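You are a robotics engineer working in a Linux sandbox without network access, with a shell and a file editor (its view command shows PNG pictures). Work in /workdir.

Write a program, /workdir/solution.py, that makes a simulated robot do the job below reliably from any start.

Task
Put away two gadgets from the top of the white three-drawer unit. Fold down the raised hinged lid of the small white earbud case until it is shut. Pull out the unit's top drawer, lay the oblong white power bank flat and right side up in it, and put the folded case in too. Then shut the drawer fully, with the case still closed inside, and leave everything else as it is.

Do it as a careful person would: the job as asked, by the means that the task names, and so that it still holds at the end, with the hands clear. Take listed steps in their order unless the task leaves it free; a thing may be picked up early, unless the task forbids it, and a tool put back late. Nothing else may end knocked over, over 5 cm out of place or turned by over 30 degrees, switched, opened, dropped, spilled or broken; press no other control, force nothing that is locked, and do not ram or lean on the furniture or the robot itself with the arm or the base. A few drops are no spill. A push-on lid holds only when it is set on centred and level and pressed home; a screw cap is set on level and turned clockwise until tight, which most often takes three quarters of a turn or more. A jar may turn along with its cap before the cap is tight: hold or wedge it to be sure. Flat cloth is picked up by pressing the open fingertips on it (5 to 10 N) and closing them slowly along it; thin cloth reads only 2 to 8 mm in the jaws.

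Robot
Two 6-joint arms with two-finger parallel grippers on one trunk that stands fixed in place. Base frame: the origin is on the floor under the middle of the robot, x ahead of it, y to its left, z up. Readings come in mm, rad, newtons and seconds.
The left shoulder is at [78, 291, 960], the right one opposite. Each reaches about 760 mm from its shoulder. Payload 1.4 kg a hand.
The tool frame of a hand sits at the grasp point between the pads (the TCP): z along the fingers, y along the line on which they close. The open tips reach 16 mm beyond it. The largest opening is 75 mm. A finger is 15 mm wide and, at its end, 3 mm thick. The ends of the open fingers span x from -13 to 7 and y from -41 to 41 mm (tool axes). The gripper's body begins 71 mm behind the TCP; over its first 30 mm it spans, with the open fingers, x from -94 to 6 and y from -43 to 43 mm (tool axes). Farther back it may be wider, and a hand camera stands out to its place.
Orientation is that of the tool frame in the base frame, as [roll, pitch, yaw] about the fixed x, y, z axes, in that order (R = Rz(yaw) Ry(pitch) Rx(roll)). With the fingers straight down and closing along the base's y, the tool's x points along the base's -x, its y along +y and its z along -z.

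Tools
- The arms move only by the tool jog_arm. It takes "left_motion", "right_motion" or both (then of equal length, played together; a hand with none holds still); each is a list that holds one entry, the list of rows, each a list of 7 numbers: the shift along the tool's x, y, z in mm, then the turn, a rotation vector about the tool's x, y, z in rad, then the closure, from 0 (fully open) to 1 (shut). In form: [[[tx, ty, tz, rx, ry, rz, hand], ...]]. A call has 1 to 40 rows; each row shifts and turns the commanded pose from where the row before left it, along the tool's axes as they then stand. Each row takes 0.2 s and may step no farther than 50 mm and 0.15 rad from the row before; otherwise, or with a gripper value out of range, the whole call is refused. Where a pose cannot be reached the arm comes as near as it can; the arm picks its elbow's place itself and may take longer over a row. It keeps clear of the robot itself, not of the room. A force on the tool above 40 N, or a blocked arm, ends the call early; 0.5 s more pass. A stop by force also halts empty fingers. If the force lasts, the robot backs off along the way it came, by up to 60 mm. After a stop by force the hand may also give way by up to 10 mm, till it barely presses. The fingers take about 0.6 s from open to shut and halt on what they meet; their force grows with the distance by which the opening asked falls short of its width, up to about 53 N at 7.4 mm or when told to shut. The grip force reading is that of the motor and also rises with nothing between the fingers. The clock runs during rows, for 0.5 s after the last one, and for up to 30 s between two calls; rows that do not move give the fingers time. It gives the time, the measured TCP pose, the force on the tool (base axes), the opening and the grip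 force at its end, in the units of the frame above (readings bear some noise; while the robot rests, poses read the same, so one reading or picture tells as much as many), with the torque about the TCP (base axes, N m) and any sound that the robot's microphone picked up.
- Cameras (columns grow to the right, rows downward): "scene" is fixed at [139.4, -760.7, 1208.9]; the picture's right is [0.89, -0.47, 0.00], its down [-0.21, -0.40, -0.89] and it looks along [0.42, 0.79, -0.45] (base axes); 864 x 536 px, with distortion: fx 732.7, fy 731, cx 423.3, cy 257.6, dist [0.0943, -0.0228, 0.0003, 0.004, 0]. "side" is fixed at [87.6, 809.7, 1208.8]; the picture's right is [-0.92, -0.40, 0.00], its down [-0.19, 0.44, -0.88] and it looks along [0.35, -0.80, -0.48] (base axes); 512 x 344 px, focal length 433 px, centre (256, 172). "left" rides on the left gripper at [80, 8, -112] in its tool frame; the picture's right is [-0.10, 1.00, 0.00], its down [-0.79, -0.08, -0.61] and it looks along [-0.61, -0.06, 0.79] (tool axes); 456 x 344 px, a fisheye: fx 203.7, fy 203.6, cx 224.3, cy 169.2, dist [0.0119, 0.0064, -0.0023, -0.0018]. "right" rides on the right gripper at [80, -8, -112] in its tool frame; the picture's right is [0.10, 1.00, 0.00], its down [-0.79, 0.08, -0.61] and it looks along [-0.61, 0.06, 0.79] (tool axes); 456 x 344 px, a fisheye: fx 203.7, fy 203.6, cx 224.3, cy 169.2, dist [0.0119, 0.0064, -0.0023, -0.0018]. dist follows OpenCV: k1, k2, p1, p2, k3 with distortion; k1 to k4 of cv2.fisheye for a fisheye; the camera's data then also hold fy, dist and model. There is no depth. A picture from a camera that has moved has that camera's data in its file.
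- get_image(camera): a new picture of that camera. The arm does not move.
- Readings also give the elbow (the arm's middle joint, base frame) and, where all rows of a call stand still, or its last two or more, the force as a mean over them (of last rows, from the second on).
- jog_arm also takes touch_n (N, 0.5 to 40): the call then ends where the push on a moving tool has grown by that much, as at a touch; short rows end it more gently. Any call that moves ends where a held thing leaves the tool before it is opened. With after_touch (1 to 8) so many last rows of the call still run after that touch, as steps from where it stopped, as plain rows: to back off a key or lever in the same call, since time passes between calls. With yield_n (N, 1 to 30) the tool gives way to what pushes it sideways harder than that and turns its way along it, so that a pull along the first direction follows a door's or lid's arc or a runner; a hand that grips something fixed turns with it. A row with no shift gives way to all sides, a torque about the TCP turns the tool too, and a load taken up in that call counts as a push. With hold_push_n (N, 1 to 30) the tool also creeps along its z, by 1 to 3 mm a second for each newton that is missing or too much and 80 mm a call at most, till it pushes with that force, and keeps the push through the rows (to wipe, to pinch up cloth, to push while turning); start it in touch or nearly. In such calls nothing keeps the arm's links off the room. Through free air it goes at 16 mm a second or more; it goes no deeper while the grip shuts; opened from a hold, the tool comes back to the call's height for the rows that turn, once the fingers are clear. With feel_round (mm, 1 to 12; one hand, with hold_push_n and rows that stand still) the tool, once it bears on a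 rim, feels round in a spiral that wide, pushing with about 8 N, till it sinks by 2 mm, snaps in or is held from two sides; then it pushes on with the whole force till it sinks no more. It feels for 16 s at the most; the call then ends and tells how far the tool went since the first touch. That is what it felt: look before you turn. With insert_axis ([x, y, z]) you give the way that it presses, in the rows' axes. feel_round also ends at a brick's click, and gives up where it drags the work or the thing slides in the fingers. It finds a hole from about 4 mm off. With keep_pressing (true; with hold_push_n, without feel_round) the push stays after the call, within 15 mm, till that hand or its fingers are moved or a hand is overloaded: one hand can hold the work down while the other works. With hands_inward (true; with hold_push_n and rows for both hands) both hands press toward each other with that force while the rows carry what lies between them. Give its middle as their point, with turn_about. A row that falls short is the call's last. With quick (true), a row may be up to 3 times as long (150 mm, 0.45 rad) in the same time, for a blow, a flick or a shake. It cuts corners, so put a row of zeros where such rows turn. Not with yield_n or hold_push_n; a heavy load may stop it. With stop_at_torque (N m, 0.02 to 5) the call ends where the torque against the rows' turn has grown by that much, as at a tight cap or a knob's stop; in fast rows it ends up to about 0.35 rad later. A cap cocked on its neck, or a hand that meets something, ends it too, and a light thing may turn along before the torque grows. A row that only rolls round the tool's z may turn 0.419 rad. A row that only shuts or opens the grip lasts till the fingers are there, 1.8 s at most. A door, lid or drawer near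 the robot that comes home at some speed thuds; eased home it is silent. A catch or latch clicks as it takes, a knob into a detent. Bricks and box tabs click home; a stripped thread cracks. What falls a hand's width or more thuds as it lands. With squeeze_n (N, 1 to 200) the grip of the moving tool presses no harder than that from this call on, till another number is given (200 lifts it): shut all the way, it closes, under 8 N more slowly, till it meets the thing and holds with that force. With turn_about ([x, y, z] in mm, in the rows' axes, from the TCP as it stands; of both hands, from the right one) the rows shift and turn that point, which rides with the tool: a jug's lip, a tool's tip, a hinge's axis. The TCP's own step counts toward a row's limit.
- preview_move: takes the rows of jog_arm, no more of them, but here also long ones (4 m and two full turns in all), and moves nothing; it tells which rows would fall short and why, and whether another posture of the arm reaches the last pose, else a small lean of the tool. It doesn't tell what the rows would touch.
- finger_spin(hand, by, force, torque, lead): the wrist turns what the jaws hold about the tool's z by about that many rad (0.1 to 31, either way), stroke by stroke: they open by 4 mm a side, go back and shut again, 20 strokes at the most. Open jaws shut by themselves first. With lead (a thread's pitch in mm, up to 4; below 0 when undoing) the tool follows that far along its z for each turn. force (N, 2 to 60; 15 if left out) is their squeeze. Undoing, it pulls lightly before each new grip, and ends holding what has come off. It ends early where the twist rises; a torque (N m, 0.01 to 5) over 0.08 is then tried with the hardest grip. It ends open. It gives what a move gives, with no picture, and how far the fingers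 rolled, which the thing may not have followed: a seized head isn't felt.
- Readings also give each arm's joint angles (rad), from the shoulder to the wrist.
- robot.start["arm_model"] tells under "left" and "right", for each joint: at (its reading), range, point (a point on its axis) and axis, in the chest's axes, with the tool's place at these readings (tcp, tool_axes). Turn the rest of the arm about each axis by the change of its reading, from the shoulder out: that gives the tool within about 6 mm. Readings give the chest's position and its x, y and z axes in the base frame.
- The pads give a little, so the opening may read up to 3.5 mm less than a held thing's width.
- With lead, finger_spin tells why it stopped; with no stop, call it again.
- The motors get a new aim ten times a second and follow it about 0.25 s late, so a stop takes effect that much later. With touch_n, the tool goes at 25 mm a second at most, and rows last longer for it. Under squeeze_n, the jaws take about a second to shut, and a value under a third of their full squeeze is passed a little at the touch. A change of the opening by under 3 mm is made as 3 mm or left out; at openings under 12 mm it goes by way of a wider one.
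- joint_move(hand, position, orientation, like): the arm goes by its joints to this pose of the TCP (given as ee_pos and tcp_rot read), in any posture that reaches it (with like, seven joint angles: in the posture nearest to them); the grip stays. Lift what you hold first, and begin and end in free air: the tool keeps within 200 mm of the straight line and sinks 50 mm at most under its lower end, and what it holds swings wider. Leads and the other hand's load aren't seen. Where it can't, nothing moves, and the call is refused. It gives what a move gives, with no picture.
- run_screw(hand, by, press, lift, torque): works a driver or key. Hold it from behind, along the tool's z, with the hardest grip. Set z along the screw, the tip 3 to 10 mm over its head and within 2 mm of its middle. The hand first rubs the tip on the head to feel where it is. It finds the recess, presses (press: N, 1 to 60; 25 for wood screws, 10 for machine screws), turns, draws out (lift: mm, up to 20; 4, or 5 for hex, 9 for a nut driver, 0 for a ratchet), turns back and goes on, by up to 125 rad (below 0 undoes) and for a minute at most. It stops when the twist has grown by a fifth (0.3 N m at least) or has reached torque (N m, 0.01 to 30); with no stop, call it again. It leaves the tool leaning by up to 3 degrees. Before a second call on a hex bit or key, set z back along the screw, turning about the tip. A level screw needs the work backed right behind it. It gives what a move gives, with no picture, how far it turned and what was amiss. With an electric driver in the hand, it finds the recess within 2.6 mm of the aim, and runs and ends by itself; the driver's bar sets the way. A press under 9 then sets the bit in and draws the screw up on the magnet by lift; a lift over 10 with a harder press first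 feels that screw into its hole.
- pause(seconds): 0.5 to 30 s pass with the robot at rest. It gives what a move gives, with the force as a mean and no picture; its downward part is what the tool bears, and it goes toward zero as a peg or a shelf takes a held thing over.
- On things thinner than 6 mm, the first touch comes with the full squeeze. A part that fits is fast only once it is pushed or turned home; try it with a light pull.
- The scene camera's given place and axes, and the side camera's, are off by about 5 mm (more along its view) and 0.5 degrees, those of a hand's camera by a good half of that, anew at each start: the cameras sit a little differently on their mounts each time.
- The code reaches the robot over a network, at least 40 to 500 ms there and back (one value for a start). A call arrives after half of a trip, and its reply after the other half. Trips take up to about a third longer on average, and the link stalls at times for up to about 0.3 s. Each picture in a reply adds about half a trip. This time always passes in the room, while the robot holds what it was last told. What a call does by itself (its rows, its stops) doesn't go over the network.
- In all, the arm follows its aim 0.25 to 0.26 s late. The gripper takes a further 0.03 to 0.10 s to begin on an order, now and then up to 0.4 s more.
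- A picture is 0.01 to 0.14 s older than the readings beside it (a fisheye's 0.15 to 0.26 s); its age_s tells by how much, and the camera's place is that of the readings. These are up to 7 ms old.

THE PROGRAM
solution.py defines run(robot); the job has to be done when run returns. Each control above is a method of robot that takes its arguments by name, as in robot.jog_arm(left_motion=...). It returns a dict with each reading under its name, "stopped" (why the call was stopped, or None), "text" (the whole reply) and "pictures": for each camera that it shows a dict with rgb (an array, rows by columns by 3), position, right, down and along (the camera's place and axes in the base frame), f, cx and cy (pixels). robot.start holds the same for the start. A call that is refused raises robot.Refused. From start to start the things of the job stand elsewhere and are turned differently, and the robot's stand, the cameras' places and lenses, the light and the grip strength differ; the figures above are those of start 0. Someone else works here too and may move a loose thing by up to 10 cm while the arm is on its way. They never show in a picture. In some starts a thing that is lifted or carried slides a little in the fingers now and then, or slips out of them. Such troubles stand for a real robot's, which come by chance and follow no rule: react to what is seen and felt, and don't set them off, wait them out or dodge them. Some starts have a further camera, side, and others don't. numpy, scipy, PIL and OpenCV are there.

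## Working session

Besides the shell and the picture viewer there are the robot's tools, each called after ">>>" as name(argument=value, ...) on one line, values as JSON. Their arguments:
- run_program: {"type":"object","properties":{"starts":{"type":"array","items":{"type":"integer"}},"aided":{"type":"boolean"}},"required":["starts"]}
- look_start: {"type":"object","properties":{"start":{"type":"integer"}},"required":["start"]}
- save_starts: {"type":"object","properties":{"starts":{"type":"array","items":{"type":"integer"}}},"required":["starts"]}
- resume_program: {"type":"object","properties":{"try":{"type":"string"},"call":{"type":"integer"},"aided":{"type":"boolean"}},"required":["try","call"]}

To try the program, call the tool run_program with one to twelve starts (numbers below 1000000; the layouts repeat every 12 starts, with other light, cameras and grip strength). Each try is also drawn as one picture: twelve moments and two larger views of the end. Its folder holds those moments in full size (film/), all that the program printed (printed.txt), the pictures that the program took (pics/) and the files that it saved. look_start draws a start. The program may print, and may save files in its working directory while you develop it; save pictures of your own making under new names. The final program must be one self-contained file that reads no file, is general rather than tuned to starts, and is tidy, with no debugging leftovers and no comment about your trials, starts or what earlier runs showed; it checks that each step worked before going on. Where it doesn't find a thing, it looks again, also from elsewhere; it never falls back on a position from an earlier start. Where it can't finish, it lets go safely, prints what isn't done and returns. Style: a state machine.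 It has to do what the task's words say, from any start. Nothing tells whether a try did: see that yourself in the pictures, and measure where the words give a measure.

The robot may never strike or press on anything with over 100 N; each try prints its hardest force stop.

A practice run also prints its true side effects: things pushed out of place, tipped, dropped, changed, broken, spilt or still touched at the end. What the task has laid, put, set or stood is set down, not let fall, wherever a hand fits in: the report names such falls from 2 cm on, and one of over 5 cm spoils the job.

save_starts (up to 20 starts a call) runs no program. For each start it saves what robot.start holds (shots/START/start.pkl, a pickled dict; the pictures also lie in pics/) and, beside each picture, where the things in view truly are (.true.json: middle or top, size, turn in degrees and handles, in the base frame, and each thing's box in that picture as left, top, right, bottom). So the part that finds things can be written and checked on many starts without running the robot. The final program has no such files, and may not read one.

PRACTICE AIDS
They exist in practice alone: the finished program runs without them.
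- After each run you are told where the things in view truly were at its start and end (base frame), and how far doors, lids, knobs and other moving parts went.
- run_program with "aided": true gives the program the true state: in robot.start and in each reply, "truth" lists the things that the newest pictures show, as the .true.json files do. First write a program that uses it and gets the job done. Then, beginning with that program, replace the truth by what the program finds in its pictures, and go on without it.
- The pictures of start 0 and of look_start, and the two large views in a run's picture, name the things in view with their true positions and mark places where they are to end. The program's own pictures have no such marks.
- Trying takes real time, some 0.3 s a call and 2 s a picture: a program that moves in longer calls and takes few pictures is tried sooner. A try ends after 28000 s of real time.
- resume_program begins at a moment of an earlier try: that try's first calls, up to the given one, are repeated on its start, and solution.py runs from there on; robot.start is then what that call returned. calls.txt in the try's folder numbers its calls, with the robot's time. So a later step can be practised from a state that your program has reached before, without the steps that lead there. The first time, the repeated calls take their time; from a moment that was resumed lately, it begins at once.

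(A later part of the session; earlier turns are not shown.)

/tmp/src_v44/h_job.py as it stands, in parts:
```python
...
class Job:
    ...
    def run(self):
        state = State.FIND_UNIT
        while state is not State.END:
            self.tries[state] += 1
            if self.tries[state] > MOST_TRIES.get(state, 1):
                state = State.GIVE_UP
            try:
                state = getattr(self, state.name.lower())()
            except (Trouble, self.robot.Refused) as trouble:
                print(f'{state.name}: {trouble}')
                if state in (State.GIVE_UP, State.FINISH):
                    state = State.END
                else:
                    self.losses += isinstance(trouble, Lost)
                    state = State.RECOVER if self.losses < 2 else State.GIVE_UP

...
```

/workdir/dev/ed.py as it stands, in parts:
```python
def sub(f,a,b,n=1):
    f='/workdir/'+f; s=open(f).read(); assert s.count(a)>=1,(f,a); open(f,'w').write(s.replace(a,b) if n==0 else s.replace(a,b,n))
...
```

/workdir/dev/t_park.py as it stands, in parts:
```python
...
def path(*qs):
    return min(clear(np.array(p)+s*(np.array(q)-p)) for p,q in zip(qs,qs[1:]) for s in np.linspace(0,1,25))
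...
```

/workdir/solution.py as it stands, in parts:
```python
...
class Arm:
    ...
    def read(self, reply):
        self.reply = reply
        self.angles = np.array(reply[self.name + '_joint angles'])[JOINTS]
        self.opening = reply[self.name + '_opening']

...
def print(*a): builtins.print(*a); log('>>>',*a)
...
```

```bash
cd /workdir; for s in 1 20 8 10 12 29; do echo "== $s: $(grep -E '^[A-Z_]+ #' runs/044_start$s/log.txt | awk '{printf "%s ", substr($1,1,4)}')"; grep 'seen bank' runs/044_start$s/log.txt | tail -1;  grep '  seen case' runs/044_start$s/log.txt | tail -1; done; grep -v '^ look\|UNSEEN\|  plan left.*lean.*->' runs/044_start12/log.txt | sed -n '/INJECT drop power/,$p' | cut -c1-170 | head -90
```

```text
== 1: FIND SURV FOLD SURV OPEN SURV PICK RECO SURV PICK LAY RECO SURV PICK RECO SURV PICK LAY SURV PICK LAY RECO SURV PICK RECO SURV PICK LAY SURV SHUT SURV FINI 
   seen bank 22/1 [-149.4 -119.   464.8] 78 0 true [-149.7 -120.   464. ] 78 0 
   seen case 19/6 [-103.1   39.4  463.6] -12 0 [22. 60. 46.] true [-100.    38.2  478. ] 166 90 0.0
== 20: FIND SURV FOLD SURV OPEN SURV PICK LAY RECO SURV PICK LAY SURV PICK LAY RECO SURV PICK DRAW SURV PICK RECO SURV PICK LAY SURV SHUT SURV FINI 
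   seen bank 32/0 [-122.5 -115.3  463.6] -1 0 true [-122.4 -115.7  464. ] -2 0 
   seen case 26/0 [-108.2   76.4  463.7] 73 0 true [-107.8   74.8  469. ] 254 180 -0.0
== 8: FIND SURV FOLD SURV OPEN SURV PICK LAY RECO SURV PICK LAY SURV PICK LAY RECO SURV PICK RECO SURV PICK LAY SURV SHUT SURV FINI 
   seen bank 43/0 [-97.4 -88.1 463.6] 14 0 true [-96.7 -88.2 464. ] 14 0 
   seen case 35/0 [-74.3  10.2 464.3] 59 0 true [-73.7   9.6 464. ] 60 0 -0.0
== 10: FIND SURV FOLD SURV OPEN SURV PICK LAY RECO SURV PICK LAY SURV PICK LAY RECO SURV PICK LAY SURV SHUT SURV FINI 
   seen bank 28/0 [-103.4  -94.8  463.6] 15 0 true [-103.2  -95.8  464. ] 14 0 
   seen case 39/5 [-79.6  53.4 463.9] 56 0 true [-80.1  52.1 464. ] 56 0 -0.0
== 12: FIND SURV FOLD SURV OPEN SURV PICK LAY RECO SURV PICK DRAW SURV PICK TURN SURV PICK LAY SURV PICK LAY RECO SURV PICK RECO SURV PICK RECO SURV PICK LAY SURV SHUT SURV FINI 
   seen bank 22/0 [-106.8  -72.7  463.8] 17 0 true [-106.8  -73.5  464. ] 198 0 
   seen case 29/7 [-75.7  28.2 463.9] -30 0 true [-74.6  26.7 469. ] -30 180 -0.0
== 29: FIND SURV FOLD SURV OPEN SURV OPEN SURV PICK LAY RECO SURV PICK LAY SURV PICK LAY RECO SURV PICK DRAW SURV PICK LAY SURV SHUT SURV SHUT SURV FINI 
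   seen bank 28/0 [-106.8  123.6  463.4] 1 0 true [-106.8  123.8  464. ] 0 0 
   seen case 41/0 [-93.8 -99.8 463.3] 13 0 true [-94.3 -98.4 464. ] 12 0 -0.0
INJECT drop power bank 0.74 [-69.5 -58.2 732.8]
   !! 69 153.8 thud None
  gripped #71 t=157.6 [-67.6 -61.5 735.4] F [1.2, 0.4, 0.2] op 0.0 q3 1.48
>>> LAY: the power bank has slipped out of the fingers
RECOVER #74 t=161.1
SURVEY #78 t=167.5
   seen bank 17/4 [-154.5  -46.8  463.8] 0 0 down true [-154.3  -47.6  464. ] 0 180 
   seen case 36/3 [ 46.8 -69.5 699.9] -4 0 true [ 45.8 -68.8 700. ] -4 0 -0.0
PICK #82 t=172.7
DRAW_NEAR #82 t=172.7
  plan right [-123.6    5.8  482.7] yaw 90 lean 30 cant 0 -> [-120.5   81.4  482.9] yaw 75 lean 30 cant 0
  plan right [-123.6   29.1  481.7] yaw 90 lean 40 cant 0 -> [-108.9   99.8  481.8] yaw 75 lean 40 cant 0
  plan right [-112.4  -59.   483.1] yaw 100 lean 5 cant 0 -> [-119.1  -53.6  483.3] yaw 75 lean 5 cant 0
  plan right [-115.1  -60.1  483.3] yaw 62 lean 10 cant -0 -> [-111.1  -53.1  483.5] yaw 60 lean 10 cant 0
  plan right [-96.6 -38.  483. ] yaw 56 lean 25 cant -0 -> [-115.5   21.7  483.2] yaw 90 lean 25 cant 0
  plan right [-115.5  -36.2  483.3] yaw 68 lean 15 cant -0 -> [-119.7  -35.7  483.5] yaw 75 lean 15 cant 0
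  plan right [-111.9  -38.4  483. ] yaw 112 lean 25 cant 0 -> [-120.2   42.4  483.2] yaw 75 lean 25 cant 0
  plan right [-112.4    0.8  482.3] yaw 100 lean 35 cant 0 -> [-108.7   80.6  482.4] yaw 75 lean 35 cant 0
  drag left [-141.7  -68.3  485.5] yaw 75 lean -20 cant -0 way [31.  71.8  0. ] end [-123.5   16.6] 46
   seen bank 10/1 [-157.6  -52.   464.9] -1 0 down true [-154.3  -47.6  464. ] 0 180 
  gripped #89 t=220.5 [-135.8  -49.   525.7] F [-1.8, 0.8, 1.7] op 0.0 q3 1.09
  entered #90 t=223.9 miss [-1.3  0.1  0.1] F [-3.1, 2.6, 3.5] op 0.0 q3 0.77
SURVEY #94 t=237.7
   seen bank 22/3 [-126.4    2.   463.5] 2 0 down true [-125.3    0.7  464. ] 2 180 
   seen case 37/3 [ 47.4 -72.  699. ] -5 0 true [ 45.8 -68.8 700. ] -4 0 -0.0
PICK #98 t=244.7
   seen bank 8/0 [-127.5   -0.4  464.5] 2 0 down true [-125.3    0.7  464. ] 2 180 
   seen bank 8/0 [-128.4    0.3  464.8] 2 0 down true [-125.3    0.7  464. ] 2 180 
  entered #109 t=271.9 miss [-1.3  2.9 -1.2] F [-2.9, 1.6, 5.1] op 64.6 q3 1.19
  gripped #110 t=274.3 [-128.5   17.4  467.4] F [-2.1, 1.5, 2.7] op 34.5 q3 1.18
TURN_OVER #110 t=274.3
  turn [-105.9   40.   649.2] yaw -0 lean 35 cant 0 [-40.9  40.  649.2] yaw -0 lean 35 cant 0 [-33.9  40.  757.4] yaw -0 lean 35 cant 0 [ 27.8  40.  754.8] yaw -0 lean 40
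   held [-84.5  37.4 784.6] 89 op 34.5 true [-82.   37.2 785. ] 88 170 
   held [-87.6  41.3 630.9] 90 op 34.5 true [-84.8  41.3 631. ] 90 170 
  gripped #118 t=292.6 [-101.6   40.1  631.8] F [-1.9, 1.9, 2.0] op 34.8 q3 1.79
  pressed True #122 t=309.5 [ 68.7  38.4 704. ] F [-9.3, 3.2, 5.2] op 34.9 q3 1.04
SURVEY #127 t=317.2
   seen bank 47/9 [ 33.8  38.7 699.2] 89 0 true [ 34.3  39.1 700. ] -90 0 
   seen case 35/0 [ 46.9 -70.1 699.8] -4 0 true [ 45.8 -68.8 700. ] -4 0 -0.0
PICK #131 t=321.2
   seen bank 26/0 [ 34.7  39.6 699.2] 89 0 true [ 34.3  39.1 700. ] -90 0 
   seen bank 24/0 [ 36.   39.6 699.7] 89 0 true [ 34.3  39.1 700. ] -90 0 
  entered #139 t=340.6 miss [ 0.3 -1.   0.1] F [-3.9, 2.4, 2.4] op 61.9 q3 1.26
  gripped #140 t=343.0 [ 41.4  38.4 704.1] F [-4.3, 2.4, 2.1] op 34.6 q3 1.25
LAY #140 t=343.0
   held [ 33.   40.6 739.8] 89 op 34.6 true [ 30.5  41.3 738. ] -90 1 
   held [-104.2  -77.9  739.2] 15 op 34.6 true [-103.6  -69.7  739. ] 196 1 
   held [-106.9  -75.8  485.6] 15 op 34.6 true [-105.4  -67.6  486. ] 194 1 
  pressed True #152 t=366.8 [-101.8  -82.7  466.3] F [-4.1, 4.2, 6.5] op 34.6 q3 0.89
SURVEY #157 t=376.7
   seen bank 45/0 [-101.3  -71.6  463.4] 15 0 true [-101.6  -70.9  464. ] 194 0 
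   seen case 37/3 [ 47.  -69.7 699.8] -4 0 true [ 45.8 -68.8 700. ] -4 0 -0.0
PICK #161 t=381.5
  plan right [ 43.9 -69.5 718.2] yaw -4 lean 35 cant 0 -> [-92.5  37.  482.4] yaw 75 lean 35 cant 0
   seen case 23/0 [ 46.3 -69.3 699.8] -4 0 true [ 45.8 -68.8 700. ] -4 0 -0.0
   seen case 21/1 [ 45.7 -69.2 700.3] -4 0 true [ 45.8 -68.8 700. ] -4 0 -0.0
  entered #172 t=413.5 miss [-1.3  1.5  0.1] F [-5.9, -3.6, 1.8] op 74.5 q3 1.12
  gripped #173 t=415.4 [ 49.7 -67.2 704.1] F [-2.2, -2.3, 1.6] op 59.7 q3 1.12
LAY #173 t=415.4
   held [ 40.  -70.5 733. ] -4 op 59.7 true [ 37.6 -71.4 731. ] -4 2 -0.0
INJECT drop earbud case 0.22 [  6.8 -49.5 728.5]
   !! 178 423.5 thud None
  gripped #180 t=428.3 [  9.7 -45.9 733.3] F [0.4, 0.0, -1.6] op 0.0 q3 1.33
>>> LAY: the earbud case has slipped out of the fingers
RECOVER #183 t=434.6
SURVEY #187 t=440.8
   seen bank 22/0 [-105.3  -71.1  463.7] 14 0 true [-105.7  -71.6  464. ] 196 0 
   seen case 20/13 [-68.  -41.5 464.4] -18 0 [22. 60. 46.] true [-69.6 -38.7 477. ] -24 167 -0.0
PICK #218 t=653.0
  plan right [-68.4 -35.6 506.3] yaw 54 lean 40 cant 0 -> [-102.3   65.   505.8] yaw 75 lean 40 cant 0
>>> PICK: the earbud case is not where it was
RECOVER #227 t=705.0
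SURVEY #231 t=713.1
   seen bank 19/0 [-105.1  -71.2  464.1] 15 0 true [-105.7  -71.6  464. ] 196 0 
   seen case 23/16 [-70.5 -39.5 465.7] -23 0 true [-69.6 -38.7 477. ] -24 167 -0.0
PICK #254 t=843.0
  plan right [-69.8 -34.  483.5] yaw 55 lean 40 cant -0 -> [-77.   44.4 481.8] yaw 60 lean 40 cant 0
>>> PICK: the earbud case is not where it was
RECOVER #263 t=872.2
SURVEY #267 t=880.4
   seen bank 20/0 [-105.   -71.7  464.3] 15 0 true [-105.7  -71.6  464. ] 196 0 
   seen case 22/12 [-65.5 -38.5 463.7] -23 0 true [-69.6 -38.7 477. ] -24 167 -0.0
PICK #279 t=930.8
  plan right [-65.2 -33.5 480.8] yaw 55 lean 45 cant 0 -> [-77.4  43.9 481.1] yaw 60 lean 45 cant 0
  entered #290 t=979.3 miss [1.7 1.2 0.9] F [-3.3, -1.4, 3.1] op 75.0 q3 1.33
  gripped #291 t=981.6 [-59.1 -24.4 466.9] F [-1.1, -1.6, 2.7] op 45.8 q3 1.33
LAY #291 t=981.6
   held [-72.2 -38.1 490.5] -35 op 45.8 true [-72.  -45.6 505. ] -34 169 -0.0
   held [-80.7  38.  492.9] -30 op 45.8 true [-78.6  27.9 507. ] -30 169 -0.0
  pressed True #300 t=995.1 [-71.2  55.9 468. ] F [-3.2, -4.2, 9.3] op 45.8 q3 1.09
```

```bash
cd /workdir; python3 - <<'E'
import sys; sys.path.insert(0,'dev')
from ed import *
sub('src/h_job.py','except (Trouble, self.robot.Refused) as trouble:','except (Trouble, self.robot.Refused, np.linalg.LinAlgError) as trouble:')
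E
dev/build.sh; python3 - <<'E'
import ast,re,collections
s=open('/workdir/solution.py').read(); t=ast.parse(s)
words=collections.Counter(re.findall(r'[A-Za-z_]\w*',s))
names=set()
for n in ast.walk(t):
    if isinstance(n,(ast.FunctionDef,ast.ClassDef)): names.add(n.name)
    elif isinstance(n,ast.Name) and isinstance(n.ctx,ast.Store): names.add(n.id)
    elif isinstance(n,ast.Attribute) and isinstance(n.ctx,ast.Store): names.add(n.attr)
    elif isinstance(n,ast.alias): names.add(n.asname or n.name)
    elif isinstance(n,ast.arg): names.add(n.arg)
print('once',[n for n in names if words[n]<2])
for f in ast.walk(t):
    if isinstance(f,ast.FunctionDef):
        st={n.id for n in ast.walk(f) if isinstance(n,ast.Name) and isinstance(n.ctx,ast.Store)}|{a.arg for a in f.args.args}
        ld={n.id for n in ast.walk(f) if isinstance(n,ast.Name) and isinstance(n.ctx,ast.Load)}
        u=st-ld-{'_','self'}
        if u: print(f.name,u)
for i,l in enumerate(s.split('\n')):
    if len(l)>120: print(i+1,len(l),l)
E
grep -n "held" solution.py
```

```text
1547 solution.py
once ['draw_near', 'fold_lid', 'give_up', 'turn_over', 'open_drawer', 'shut_drawer', 'recover', 'lay', 'finish']
101 125     return np.asarray(points, float) @ frame[..., :3, :3].mT + (frame[:3, 3] if frame.ndim == 2 else frame[..., None, :3, 3])
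360 121         """For each pixel the way in which the picture gets darker across the nearest edge, if that is near and clear."""
365 125         distance, nearest = cv2.distanceTransformWithLabels(np.uint8(~crest), cv2.DIST_L2, 5, labelType=cv2.DIST_LABEL_PIXEL)
439 127             moved = [view.project(silhouette(model[shows], cameras[k][:3, 3])[0], cameras[k]) for model, cameras in scenes[1:]]
551 123             hand += [(-3, s * 7, -30, 10, s), (-3, s * 12, -58, 11, s), (-45, s * 5, -42, 8, s), (-85, s * 11, -66, 12, s),
557 121         arm = [motor + 24 * axes[..., 4, :] * np.sign(dot(axes[..., 4, :], motor - points[..., 5, :]))[..., None], wrist]
591 127             rows += [[*s[:3, 3].tolist(), *turn_vector(s[:3, :3]).tolist(), self.closure] for s in inverse(way[:-1]) @ way[1:]]
889 151         cost += arm.strain(np.array([poses, shifted(poses, Z * (HIGH_HOVER if gadget.in_drawer else 45))]), opening, unit_boxes(slide) + others).max(0)
900 124     x, y, yaw, tilt = grid(-slide / 2 + np.arange(-24, 25, 12), np.arange(-120, 121, 20), rad(np.arange(0, 360, 15)), tilts)
906 122     if all(box.frame[2, 3] > SLAB_Z for box in others):     # leave the middle, which both arms reach, to the other gadget
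908 124     cost += 16 * (norm(frames[:, :3, 3] - gadget.frame[:3, 3]) < 70)      # a fallen one is laid afresh, away from that spot
942 124     poses = np.array([tip_poses(np.stack(np.broadcast_arrays(x, y, z), -1), hand_axes(0, lean)) for x, z, lean in stations])
955 124     gaps = gap_to(others, carry(gadget.frame, gadget.corners) + np.multiply.outer(np.linspace(0.4, 1, 4), ways)[:, :, None])
983 123         opening, ranges = 0.0, (np.arange(-165, 181, 15), np.arange(-20, 41, 10), np.arange(-30, 31, 15), (-22, -12, 4, 9))
1042 122                 aims = [(NONE, each.aim(placed(model, unit(guess))) if each.fisheye else NONE) for each in views.values()]
1084 123         spread[:15, :15] = arm.spread * np.outer(kept, kept) + variances(np.zeros(9), np.sqrt(1.02 - kept[9:] ** 2) * FLEX)
1093 122         fit = max((fit_edges([view], scene, prior, spread, (*wide, 5, 4, 3, 2, 2), start + shift * np.eye(16)[15], blocks)
1105 121         fit = fit_edges([view], lambda value: (model, [arm.given_mount @ nudge(value)]), *arm.mount_errors, (7, 5, 3, 2))
1195 128 VIEWPOINTS = [(-130, 50, 860, -0.25, 0.21), (-40, 20, 865, 0.0, 0.52), (-120, -40, 840, -0.1, 0.05), (-70, 130, 840, -0.6, 0.4)]
1240 121             arm.glide(shifted(here, Z * 20), *arm.shaft(shifted(here, Z * 50), unit_boxes(self.eyes.slide))[1:], step=20)
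1533 123         steps += [(f'laying the {gadget.name} in the drawer', gadget.laid and gadget.in_drawer) for gadget in self.gadgets]
719:    misses: int = 0             # tries to pick it up since it was last held or drawn near
937:    """Tool poses that lead the free end of the held power bank under the top, then up and over its front edge."""
1070:    def look(self, arm, held=None):
1085:        start, blocks = prior.copy(), unit_boxes(self.slide) + ([held] if held else [])
1210:        self.grasp = None           # how it is held, while it is
1505:        """Lower the held gadget till it is borne, and let go of it."""
```

```bash
cd /workdir && ls src dev && cat dev/build.sh && wc -l src/* solution.py && awk 'length>120{print FILENAME": "FNR": "length}' src/*.py
```

```text
dev:
aided_tail.py
ba.py
build.sh
core.py
crops.py
ed.py
edges.py
ex1.py
ex2.py
exbase.py
exbase2.py
exvis.py
fing.py
handerr.pkl
inj_drop.py
inj_drop2.py
inj_fallen.py
inj_glance.py
inj_pivot.py
inj_scramble.py
inj_turn.py
kin.py
lib.py
over.py
p.pkl
sheet.py
t1.py
t2.py
t3.py
t4.py
t5.py
t6.py
t_53.py
t_back.py
t_cover.py
t_cover2.py
t_cover3.py
t_cover4.py
t_e6.py
t_edge.py
t_edge2.py
t_edge3.py
t_edge4.py
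t_edge5.py
t_edgeon.py
t_find.py
t_fixed.py
t_fs.py
t_glance.py
t_lag.py
t_lay.py
t_layout.py
t_log.py
t_look.py
t_mic.py
t_mic2.py
t_mic3.py
t_open.py
t_park.py
t_plan.py
t_plan2.py
t_post.py
t_reach.py
t_reach2.py
t_shape.py
t_show.py
t_show2.py
t_show3.py
t_show4.py
t_survey.py
t_sweep.py
t_tumb.py
t_turn.py
t_unit.py
t_watch.py
t_watch2.py
t_x.py
tail.py
test_core.py
tmp_tail.py
vis.py

src:
a_geo.py
b_edges.py
c_view.py
d_arm.py
e_gadget.py
f_plan.py
g_eyes.py
h_job.py
#!/bin/bash
cd /workdir; cat src/*.py > solution.py; [ -n "$1" ] && cat dev/$1.py >> solution.py; python3 -c "import ast;ast.parse(open('solution.py').read())"; wc -l solution.py
   149 src/a_geo.py
   116 src/b_edges.py
   185 src/c_view.py
   251 src/d_arm.py
    75 src/e_gadget.py
   231 src/f_plan.py
   163 src/g_eyes.py
   377 src/h_job.py
  1547 solution.py
  3094 total
src/a_geo.py: 101: 125
src/c_view.py: 95: 121
src/c_view.py: 100: 125
src/c_view.py: 174: 127
src/d_arm.py: 101: 123
src/d_arm.py: 107: 121
src/d_arm.py: 141: 127
src/f_plan.py: 113: 151
src/f_plan.py: 124: 124
src/f_plan.py: 130: 122
src/f_plan.py: 132: 124
src/f_plan.py: 166: 124
src/f_plan.py: 179: 124
src/f_plan.py: 207: 123
src/g_eyes.py: 35: 122
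src/g_eyes.py: 77: 123
src/g_eyes.py: 86: 122
src/g_eyes.py: 98: 121
src/h_job.py: 25: 128
src/h_job.py: 70: 121
src/h_job.py: 363: 123
```

```bash
cd /workdir && sed -n 1,520p solution.py
```

```text
"""Put the earbud case and the power bank away in the top drawer of the white unit.

Everything is planned in the unit's frame: the origin lies on the floor under the middle of
the front edge of its top, x points into the unit, y to its left, z up. Millimetres, radians.
"""
from collections import Counter
from contextlib import suppress
from dataclasses import dataclass, field, replace
from enum import Enum, auto
from itertools import product

import cv2
import numpy as np
from scipy.spatial.transform import Rotation

X, Y, Z = EYE = np.eye(3)
NONE = np.zeros(3)
DOWN = np.diag([-1.0, 1.0, -1.0])       # fingers down, closing along y, camera on the -x side
rad = np.radians

# Shape of the unit
TOP_Z, SLAB_Z, DEPTH, HALF_WIDTH, BODY_HALF = 700.0, 670.6, 324.7, 219.3, 215.5
FRONT_X, FRONT_HALF, FRONT_Z = (-11.9, -1.1), 203.0, (468.0, 647.4)
FLOOR_Z, TUB_X, TUB_Z, INNER_HALF = 464.0, 13.0, 622.0, 190.0
BAR, BAR_HALF, BAR_RADIUS, DRAWER_PITCH = np.array([-35.6, 10.0, 584.6]), 60.0, 4.6, 208.1

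# Shape of the gadgets: x across, y along; the hinge of the case is on its +x side
BANK, DISPLAY = np.array([35.0, 85.0, 14.0]), np.array([19.6, 49.8])
CASE, TRAY_HEIGHT, WALL, LID_THICKNESS = np.array([46.0, 60.0, 22.0]), 18.0, 3.0, 4.0

# Shape of the robot
FULL_OPENING = 75.0
FINGERTIP = np.array([4.0, 0.0, 16.0])
PLATFORM = ((-95, -445, 785), (175, 445, 875))      # with the margin that the robot keeps to it

# Ways of working
FOLD_OPENING, BAR_OPENING = 18.0, 24.0
HOVER, HIGH_HOVER, CARRY_Z, SAFE_Z = 32.0, 70.0, TOP_Z + 45, 800.0
SHUT_SLIDE, WIDE_SLIDE, NEAR_X = 2.5, 190.0, 55.0
HANDHOLDS = BAR, np.array([np.mean(FRONT_X), BAR[1], FRONT_Z[1] + 2])       # the handle, the top of the front


class Trouble(Exception):
    """A step could not be done as planned."""


class OutOfReach(Trouble):
    """No arm can take the poses that a step needs."""


class Lost(Trouble):
    """A gadget is not to be seen from any viewpoint."""


# ---------------------------------------------------------------- geometry

def norm(v):
    return np.linalg.norm(v, axis=-1)


def normed(v):
    return v / (norm(v)[..., None] + 1e-12)


def dot(a, b):
    return np.einsum('...i,...i', a, b)


def turn(vector):
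    """Rotation matrices of rotation vectors."""
    vector = np.asarray(vector, float)
    return Rotation.from_rotvec(vector.reshape(-1, 3)).as_matrix().reshape(vector.shape + (3,))


def turn_vector(matrix):
    return Rotation.from_matrix(matrix.reshape(-1, 3, 3)).as_rotvec().reshape(matrix.shape[:-1])


def about(axis, angle):
    return turn(np.multiply.outer(angle, axis))


def pose(place=NONE, axes=EYE):
    """Homogeneous matrices of places and orientations."""
    place, axes = np.asarray(place, float), np.asarray(axes, float)
    out = np.zeros(np.broadcast_shapes(place.shape[:-1], axes.shape[:-2]) + (4, 4))
    out[..., :3, :3], out[..., :3, 3], out[..., 3, 3] = axes, place, 1
    return out


def nudge(six):
    return pose(six[:3], turn(six[3:6]))


def shifted(frame, by):
    return pose(by) @ frame


def carry(frame, points):
    """Points of a frame, or of several, in the axes that the frame is given in."""
    return np.asarray(points, float) @ frame[..., :3, :3].mT + (frame[:3, 3] if frame.ndim == 2 else frame[..., None, :3, 3])


def grid(*ranges):
    return np.array(list(product(*ranges)), float).T


def between(a, b, shares):
    """Poses on the straight way from a to b."""
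    spin = turn_vector(a[:3, :3].T @ b[:3, :3])
    return pose(a[:3, 3] + np.outer(shares, b[:3, 3] - a[:3, 3]), a[:3, :3] @ turn(np.outer(shares, spin)))


inverse = np.linalg.inv


@dataclass
class Box:
    low: tuple
    high: tuple
    frame: np.ndarray = field(default_factory=pose)

    def distance(self, points):
        local = carry(inverse(self.frame), points)
        gap = np.maximum(np.subtract(self.low, local), local - np.array(self.high))
        return norm(np.maximum(gap, 0)) + np.minimum(gap.max(-1), 0)

    def hides(self, points, eye, shrink=2.0):
        """Whether the lines from the points to the eye pass through the box."""
        local = inverse(self.frame)
        start = carry(local, points)
        way = carry(local, eye) - start + 1e-9
        a, b = (np.add(self.low, shrink) - start) / way, (np.subtract(self.high, shrink) - start) / way
        return np.minimum(np.maximum(a, b).min(-1), 1) > np.maximum(np.minimum(a, b).max(-1), 0)


def unit_boxes(slide):
    """The solid parts of the unit with its top drawer out by so much."""
    front, back = FRONT_X[0] - slide, FRONT_X[1] - slide
    boxes = [Box((0, -HALF_WIDTH, SLAB_Z), (DEPTH, HALF_WIDTH, TOP_Z)),
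             Box((front, -FRONT_HALF, FRONT_Z[0]), (back, FRONT_HALF, FRONT_Z[1])),
             Box((back, -FRONT_HALF, FLOOR_Z), (TUB_X - slide, FRONT_HALF, TUB_Z)),
             Box((back, -FRONT_HALF, FLOOR_Z - 12), (DEPTH, FRONT_HALF, FLOOR_Z)),
             Box((0, -BODY_HALF, 0), (DEPTH, BODY_HALF, FLOOR_Z))]
    for low, high in ((INNER_HALF, BODY_HALF), (-BODY_HALF, -INNER_HALF)):
        boxes.append(Box((0, low, FLOOR_Z), (DEPTH, high, SLAB_Z)))
        boxes.append(Box((back, max(low, -FRONT_HALF), FLOOR_Z), (0, min(high, FRONT_HALF), TUB_Z)))
    return boxes


# ---------------------------------------------------------------- edge models
# A model is a table with one row for each point on an edge. The edge may be rounded, and the
# picture is expected to get darker across it toward OUT (SIGN -1: brighter, 0: either). It shows
# only while the camera lies on the SEEN side of one face and not on the HIDDEN side of another.

POINT, ALONG, OUT, SEEN, HIDDEN = (slice(i, i + 3) for i in range(0, 15, 3))
RADIUS, SIGN = 15, 16


def edge(a, b, count, out=NONE, seen=NONE, hidden=NONE, radius=0.0, sign=1):
    a, b = np.array(a, float), np.array(b, float)
    points = a + np.outer((np.arange(count) + 0.5) / count, b - a)
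    return np.hstack([points, np.tile([*normed(b - a), *out, *seen, *hidden, radius, sign], (count, 1))])


def unsigned(model, rows=slice(None)):
    model = model.copy()
    model[rows, SIGN] = 0
    return model


def outline(low, high, radius, counts, without=()):
    """The silhouette edges of a rounded box, but for those beside the faces in 'without'."""
    low, high, rows = np.add(low, radius), np.subtract(high, radius), []
    for k, s, t in product(range(3), (-1, 1), (-1, 1)):
        one, other = s * EYE[k - 1], t * EYE[k - 2]
        if counts[k] and not any(dot(one + other, face) > 0 for face in without):
            start = np.where(one + other > 0, high, low)
            end = start + (high - low) * EYE[k]
            rows += [edge(start, end, counts[k], one + other, one, other, radius),
                     edge(start, end, counts[k], one + other, other, one, radius)]
    return np.vstack(rows)


def rectangle(size, height, sign):
    """The border of a level patch, but for its corners."""
    rows = []
    for k, s in product((0, 1), (-1, 1)):
        middle, half = s * EYE[k] * size[k] / 2 + Z * height, EYE[1 - k] * (size[1 - k] / 2 - 3)
        rows.append(edge(middle - half, middle + half, int(size[1 - k] / 5), s * EYE[k], Z, sign=sign))
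    return np.vstack(rows)


def dark_rod(a, b, count):
    return np.vstack([edge(p, q, count, radius=BAR_RADIUS, sign=-1) for p, q in ((a, b), (b, a))])


def placed(model, frame):
    model = model.copy()
    model[:, POINT] = carry(frame, model[:, POINT])
    for part in (ALONG, OUT, SEEN, HIDDEN):
        model[:, part] = model[:, part] @ frame[:3, :3].T
    return model


def silhouette(model, eye):
    """The model's edge points as seen from the eye, the way across each, and which show."""
    sight = normed(eye - model[..., POINT])
    across = normed(np.cross(model[..., ALONG], sight))
    across *= np.where(dot(across, model[..., OUT]) < 0, -1, 1)[..., None]
    shows = (dot(sight, model[..., SEEN]) >= 0) & (dot(sight, model[..., HIDDEN]) <= 0)
    shows &= np.abs(dot(sight, model[..., ALONG])) < 0.97
    return model[..., POINT] + across * model[..., RADIUS, None], across, shows


def handle_edges(level):
    middle = BAR - Z * DRAWER_PITCH * level
    ends = [middle + Y * BAR_HALF * s for s in (-1, 1)]
    posts = [dark_rod(end + X * 6, end + X * 21, 3) for end in ends]
    return np.vstack([dark_rod(ends[0] + Y * 8, ends[1] - Y * 8, 10), *posts])


BODY_EDGES = np.vstack([
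    outline((0, -HALF_WIDTH, SLAB_Z), (DEPTH, HALF_WIDTH, TOP_Z), 7, (24, 32, 0)),
    outline((0, -BODY_HALF, 60), (DEPTH, BODY_HALF, FLOOR_Z), 1, (0, 0, 10), [X]),
    handle_edges(1), handle_edges(2)])
DRAWER_EDGES = np.vstack([
    outline((FRONT_X[0], -FRONT_HALF, FRONT_Z[0]), (FRONT_X[1], FRONT_HALF, FRONT_Z[1]), 2, (0, 28, 10), [-Z]),
    handle_edges(0)])


def unit_edges(slide):
    return np.vstack([BODY_EDGES, placed(DRAWER_EDGES, pose(-X * slide))])


def lid_frame(angle):
    return pose((CASE[0] / 2, 0, TRAY_HEIGHT), about(Y, angle))


LID_PLATE = (-CASE[0], -CASE[1] / 2, 1), (0, CASE[1] / 2, LID_THICKNESS), 1.4
RAISED_LID_EDGES = unsigned(outline(*LID_PLATE, (6, 10, 0), [X]))
RIM_EDGES = rectangle(CASE[:2] - 2 * WALL, TRAY_HEIGHT, -1)
SHUT_CASE_EDGES = placed(outline(*LID_PLATE, (9, 12, 0)), lid_frame(0))
SHADED_CASE_EDGES = np.vstack([         # under the hand the lid may be darker than what lies behind it
    unsigned(SHUT_CASE_EDGES, SHUT_CASE_EDGES[:, SEEN] @ Z > 0.5),
    outline(CASE * (-0.5, -0.5, 0), (*CASE[:2] / 2, TRAY_HEIGHT), 3, (5, 7, 2), [Z])])
BANK_EDGES = np.vstack([
    rectangle(DISPLAY, BANK[2], -1),
    outline(BANK * (-0.5, -0.5, 0), BANK * (0.5, 0.5, 1), 4.3, (4, 8, 0))])


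def open_case_edges(lid):
    return np.vstack([RIM_EDGES, placed(RAISED_LID_EDGES, lid_frame(lid))])


def finger_edges(opening):
    """Outline of the two dark fingers, in the tool's frame."""
    inner = [(-8.2, 0, 13), (-18.9, 0, 0), (-28.6, 0, -15), (-38.7, 0, -30)]
    outer = [(7, 2.2, 13), (7, 4.2, 0), (7, 7.8, -15), (7, 14.3, -30), (7, 20.9, -45), (7, 22.7, -62)]
    rows = []
    for side, (line, out) in product((-1, 1), ((inner, -Y), (outer, Y))):
        points = (np.array(line) + Y * opening / 2) * (1, side, 1)
        rows += [edge(a, b, 5, out * side, sign=-1) for a, b in zip(points, points[1:])]
    return np.vstack(rows)


# ---------------------------------------------------------------- pictures

def sample(image, pixels):
    flat = pixels.reshape(-1, pixels.shape[-2], 2).astype(np.float32)
    values = cv2.remap(image, flat[..., 0], flat[..., 1], cv2.INTER_LINEAR)
    return values.reshape(pixels.shape[:-1] + image.shape[2:])


class View:
    """One picture, with the pose of its camera and a mask of the pixels that count."""

    def __init__(self, picture):
        self.lens = picture
        axes = np.array([picture['right'], picture['down'], picture['along']], float).T
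        self.pose = pose(picture['position'], Rotation.from_matrix(axes).as_matrix())
        grey = np.log(np.asarray(picture['rgb'], np.float32).mean(2) + 8)
        self.grey = cv2.GaussianBlur(grey, (0, 0), 0.8)
        self.mask = np.zeros(grey.shape, np.float32)
        self.mask[3:-3, 3:-3] = 1
        self.fisheye = picture.get('model') == 'fisheye'
        if self.fisheye:
            rows, columns = np.indices(grey.shape)
            self.mask[np.hypot(columns - picture['cx'], rows - picture['cy']) > 1.05 * picture['f']] = 0

    @property
    def eye(self):
        return self.pose[:3, 3]

    def blur(self, length, point):
        """So many mm at a point, in pixels."""
        return length * self.lens['f'] / norm(self.eye - point)

    def project(self, points, camera=None):
        camera = self.pose if camera is None else camera
        x, y, z = np.moveaxis((points - camera[:3, 3]) @ camera[:3, :3], -1, 0)
        k = [*self.lens.get('dist', ()), 0, 0, 0, 0, 0]
        if self.fisheye:
            r = np.hypot(x, y) + 1e-9
            angle = np.arctan2(r, z)
            scale = angle * np.polyval([k[3], k[2], k[1], k[0], 1], np.minimum(angle, 1.5) ** 2) / r
            u, v = x * scale, y * scale
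        else:
            u, v = (np.clip(w / np.maximum(z, 1e-3), -1.2, 1.2) for w in (x, y))
            r = u * u + v * v
            scale = np.polyval([k[4], k[1], k[0], 1], r)
            u, v = (u * scale + 2 * k[2] * u * v + k[3] * (r + 2 * u * u),
                    v * scale + 2 * k[3] * u * v + k[2] * (r + 2 * v * v))
        return np.stack([u * self.lens['f'] + self.lens['cx'],
                         v * self.lens.get('fy', self.lens['f']) + self.lens['cy']], -1)

    def blank(self, corners, camera=None, margin=3):
        """Take a convex body out of the pixels that count."""
        corners = np.asarray(corners, float)
        points = np.vstack([corners + (corner - corners) * share for corner in corners for share in (0, 0.35)])
        hull = cv2.convexHull(np.round(self.project(points, camera)).astype(np.int32))
        cv2.fillConvexPoly(self.mask, hull, 0)
        cv2.polylines(self.mask, [hull], True, 0, 2 * margin + 1)

    def blank_gripper(self, mount, opening):
        finger = np.array([(7, 0, 17), (-4, 0, 17), (7, 3, 17), (7, 22, -45), (7, 23, -71), (7, 0, -71), (-75, 0, -62)])
        for side in (-1, 1):
            self.blank((finger + Y * opening / 2) * (1, side, 1), mount)
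        self.blank(list(product((7,), (-20, opening / 2 + 23), (-61, -75))), mount)
        self.blank(list(product((7, -94), (-60, 60), (-73, -130))), mount)

    def trace(self, model, blocks=(), camera=None):
        """Where the model's edges fall in the picture, the way they get darker, and which show."""
        camera = self.pose if camera is None else camera
        points, across, shows = silhouette(model, camera[:3, 3])
        for box in blocks:
            shows &= ~box.hides(points, camera[:3, 3])
        pixels = self.project(points, camera)
        along = normed(self.project(points + model[:, ALONG], camera) - pixels)
        darker = along[:, ::-1] * (-1, 1)
        outward = np.sign(dot(self.project(points + across, camera) - pixels, darker))
        darker *= np.where(model[:, SIGN] < 0, -outward, outward)[:, None]
        return pixels, darker, shows & (sample(self.mask, pixels) > 0.99)

    def seek(self, pixels, darker, either, reach):
        """The best step in brightness near each pixel: how far off it lies, and its weight."""
        steps = np.arange(-reach - 1, reach + 1.1, 0.5)
        line = pixels[:, None] + darker[:, None] * steps[:, None]
        left, middle, right = (sample(self.grey, line + darker[:, None, ::-1] * (-k, k)) for k in (-1.5, 0, 1.5))
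        profile, askew, steps = (left + middle + right) / 3, np.abs(left - right)[:, 2:-2] / 3, steps[2:-2]
        slope = profile[:, :-2] - profile[:, 2:]
        slope[either] = np.abs(slope[either])
        before, peak, after = slope[:, :-2], slope[:, 1:-1], slope[:, 2:]
        offset = steps + 0.25 * np.clip((before - after) / np.minimum(before - 2 * peak + after, -1e-6), -1, 1)
        peak = np.where(peak >= np.maximum(np.maximum(before, after), np.maximum(3 * askew, 0.012)), peak, 0)
        best = np.arange(len(peak)), np.argmax(peak * np.exp(-0.85 * (steps / reach) ** 2), 1)
        return offset[best], np.minimum(peak[best] / 0.035, 1)

    def slopes(self, blur):
        """For each pixel the way in which the picture gets darker across the nearest edge, if that is near and clear."""
        grey = cv2.GaussianBlur(self.grey, (0, 0), 0.5 * blur)
        slope = -np.dstack([cv2.Sobel(grey, -1, 1, 0), cv2.Sobel(grey, -1, 0, 1)]) / 8
        size, way, pixels = norm(slope), normed(slope), np.dstack(np.indices(grey.shape)[::-1])
        crest = size >= np.maximum(np.maximum(sample(size, pixels + way), sample(size, pixels - way)), 0.003)
        distance, nearest = cv2.distanceTransformWithLabels(np.uint8(~crest), cv2.DIST_L2, 5, labelType=cv2.DIST_LABEL_PIXEL)
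        fading = np.exp(-0.125 * (distance / blur) ** 2) * self.mask
        return (slope / (size + 0.005)[..., None])[crest][nearest - 1] * fading[..., None]

    def sweep(self, model, xs, ys, yaws, blur, blocks=()):
        """How well the upright model fits at each place and yaw: the sum of its edges, and their number."""
        step, slopes = xs[1] - xs[0], self.slopes(blur)
        points = model[:, POINT] + normed(model[:, OUT]) * model[:, RADIUS, None]
        pad = int(norm(points[:, :2]).max() / step) + 2
        wide = np.meshgrid(*(v[0] + step * np.arange(-pad, len(v) + pad) for v in (xs, ys)), indexing='ij')
        kinds, kind_of = np.unique(np.c_[np.round(points[:, 2]), model[:, 3:]], axis=0, return_inverse=True)
        total, count = np.zeros((2, len(yaws), len(xs), len(ys)), np.float32)
        for height in np.unique(kinds[:, 0]):
            plane = np.dstack([*wide, np.full_like(wide[0], height)])
            pixels, sight = self.project(plane), normed(self.eye - plane).astype(np.float32)
            slope, valid = sample(slopes, pixels), sample(self.mask, pixels) > 0.99
            for box in blocks:
                valid &= ~box.hides(plane, self.eye)
            darker = np.dstack([dot(self.project(plane + axis) - pixels, slope) for axis in EYE])
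            sideways, strength = np.cross(sight, normed(darker).astype(np.float32)), dot(slope, slope)
            for k, (i, yaw) in product(np.flatnonzero(kinds[:, 0] == height), enumerate(yaws)):
                spin = about(Z, yaw).astype(np.float32)
                along, out, seen, hidden = kinds[k, 1:13].reshape(4, 3).astype(np.float32) @ spin.T
                shows = valid & (sight @ seen >= 0) & (sight @ hidden <= 0)
                fit = sideways @ along * np.where(sight @ np.cross(out, along) < 0, -1, 1)
                fit = strength * (fit ** 2 / (1.01 - (sight @ along) ** 2)) ** 2 * (shows & (fit * kinds[k, -1] >= 0))
                for a, b in np.round(points[kind_of.ravel() == k] @ spin[:2].T / step).astype(int) + pad:
                    total[i] += fit[a:a + len(xs), b:b + len(ys)]
                    count[i] += shows[a:a + len(xs), b:b + len(ys)]
        return total, count

    def aim(self, model, blocks=(), limit=rad(10), step=rad(0.7)):
        """The turn of the camera about its own axes that best lays the model on the picture."""
        _, darker, shows = self.trace(model, blocks)
        rays = carry(inverse(self.pose), silhouette(model, self.eye)[0][shows])
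        angles, slopes, best = np.arange(-limit, limit + step / 2, step), self.slopes(1.5), (-1, NONE)
        for roll in angles[::2]:
            turns = np.array(list(product(angles, angles, [roll])))
            fit = dot(sample(slopes, self.project(rays @ turn(turns), pose())), darker[shows])
            fit = (np.maximum(fit, 0) ** 2).sum(1)
            best = max(best, (fit.max(), turns[fit.argmax()]), key=lambda item: item[0])
        return best[1]


@dataclass
class Fit:
    value: np.ndarray
    spread: np.ndarray      # covariance
    counts: np.ndarray      # edge points in view, for each picture
    found: np.ndarray       # those that lie where the model has them
    stray: float            # a price for straying from the prior

    @property
    def share(self):
        return self.found.sum() / max(self.counts.sum(), 1)

    @property
    def merit(self):
        return self.found.sum() - self.stray


def fit_edges(views, scene, prior, spread, reaches, start=None, blocks=()):
    """Least-squares fit of a model to the pictures. scene(value) gives the model and the cameras' poses."""
    root = np.linalg.cholesky(spread)
    state = np.zeros(len(prior)) if start is None else np.linalg.solve(root, start - prior)
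    for reach in reaches:
        scenes = [scene(prior + root @ (state + 1e-3 * step)) for step in (0 * state, *np.eye(len(state)))]
        normal, pull, (found, counts) = np.eye(len(state)), -state, np.zeros((2, len(views)))
        for k, view in enumerate(views):
            pixels, darker, shows = view.trace(scenes[0][0], blocks, scenes[0][1][k])
            if not shows.any():
                continue
            pixels, darker = pixels[shows], darker[shows]
            offset, weight = view.seek(pixels, darker, scenes[0][0][shows, SIGN] == 0, reach)
            moved = [view.project(silhouette(model[shows], cameras[k][:3, 3])[0], cameras[k]) for model, cameras in scenes[1:]]
            slopes = dot(np.array(moved) - pixels, darker) / 1e-3
            found[k], counts[k] = weight[np.abs(offset) < 1.2].sum(), len(pixels)
            weight = weight / (1 + (offset / (0.3 * reach)) ** 2)
            normal, pull = normal + (slopes * weight) @ slopes.T, pull + slopes @ (weight * offset)
        state = state + np.linalg.solve(normal, pull)
    return Fit(prior + root @ state, root @ inverse(normal) @ root.T, counts, found, state @ state / 2)


def variances(*sigmas):
    return np.diag(np.hstack(sigmas).astype(float) ** 2)


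# ---------------------------------------------------------------- arms

JOINTS = [0, 1, 3, 4, 5, 6]
FRICTION = np.array([4, 11, 10, 10, 6, 5]) / 1000       # a joint comes to rest about so far short of its aim
STRAIGHT = np.array([0, 0, 0.58, 0, 0, 0])              # a nearly straight elbow does not hold its place
FOLDED = np.array([0.6, -0.2, 2.35, 0.55, 1.57, 0])     # drawn in, so that it sweeps little room as it turns aside
PARKED = np.r_[-0.2, FOLDED[1:]]
FLEX = np.r_[[1.5] * 3, [rad(0.3)] * 3]                 # error of the tool that differs from look to look


class Arm:
    """One arm: its kinematics, the errors of its readings as the camera shows them, and its moves."""

    def __init__(self, robot, name):
        self.robot, self.name, self.side = robot, name, 1 if name == 'left' else -1
        start, model = robot.start, robot.start['arm_model'][name]
        chest = pose(start['chest position'], np.array(start['chest axes'], float).T)
        self.zero, self.limits = np.array(model['at'])[JOINTS], np.array(model['range'])[JOINTS]
        self.points = carry(chest, np.array(model['point'])[JOINTS])
        self.axes = normed(np.array(model['axis'])[JOINTS] @ chest[:3, :3].T)
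        self.tool = chest @ pose(model['tcp'], Rotation.from_matrix(np.array(model['tool_axes']).T).as_matrix())
        tool = pose(start[name + '_ee_pos'], Rotation.from_euler('xyz', start[name + '_tcp_rot']).as_matrix())
        self.given_mount = inverse(tool) @ View(start['pictures'][name]).pose
        self.base = pose()                              # the robot's base in the unit's frame
        self.errors = np.zeros(15)                      # joint offsets, shift of the base, flex at the tool
        self.spread = variances(rad([1.5, 2.5, 3, 4, 4, 3]), [14] * 3, FLEX)
        self.mount_errors = np.zeros(6), variances([2.5] * 3, [rad(0.3)] * 3)
        self.last_look = None                           # the tool's pose at the last look that fitted
        self.lags = np.array([-FRICTION, FRICTION])     # of each joint after a move down or up
        self.heading = np.zeros(6)
        self.closure = 0.0
        self.adrift = False                             # a row fell short, so the commanded pose is in doubt
        self.read(start)
        self.aim = self.angles.copy()                   # joint angles of the commanded pose

    def read(self, reply):
        self.reply = reply
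        self.angles = np.array(reply[self.name + '_joint angles'])[JOINTS]
        self.opening = reply[self.name + '_opening']

    # kinematics

    def chain(self, angles, errors=None):
        """The tool's pose, a point on each joint's axis, and the axes."""
        errors = self.errors if errors is None else errors
        spins = turn((angles + errors[:6] - self.zero)[..., None] * self.axes)
        frame, points, axes = np.broadcast_to(shifted(self.base, errors[6:9]), angles.shape[:-1] + (4, 4)), [], []
        for k, (point, axis) in enumerate(zip(self.points, self.axes)):
            points.append(frame[..., :3, :3] @ point + frame[..., :3, 3])
            axes.append(frame[..., :3, :3] @ axis)
            frame = frame @ pose(point - spins[..., k, :, :] @ point, spins[..., k, :, :])
        return frame @ self.tool @ nudge(errors[9:15]), np.stack(points, -2), np.stack(axes, -2)

    @property
    def pose(self):
        return self.chain(self.angles)[0]

    @property
    def parked(self):
        return np.abs(self.angles - PARKED).max() < 0.2

    @property
    def mount(self):
        return self.given_mount @ nudge(self.mount_errors[0])

    def drawn_in(self, poses, inward, up):
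        """Poses moved level toward the shoulder, and up."""
        way = normed((carry(self.base, self.points[1]) - poses[..., :3, 3]) * (1, 1, 0))
        return shifted(poses, way * inward + Z * up)
```

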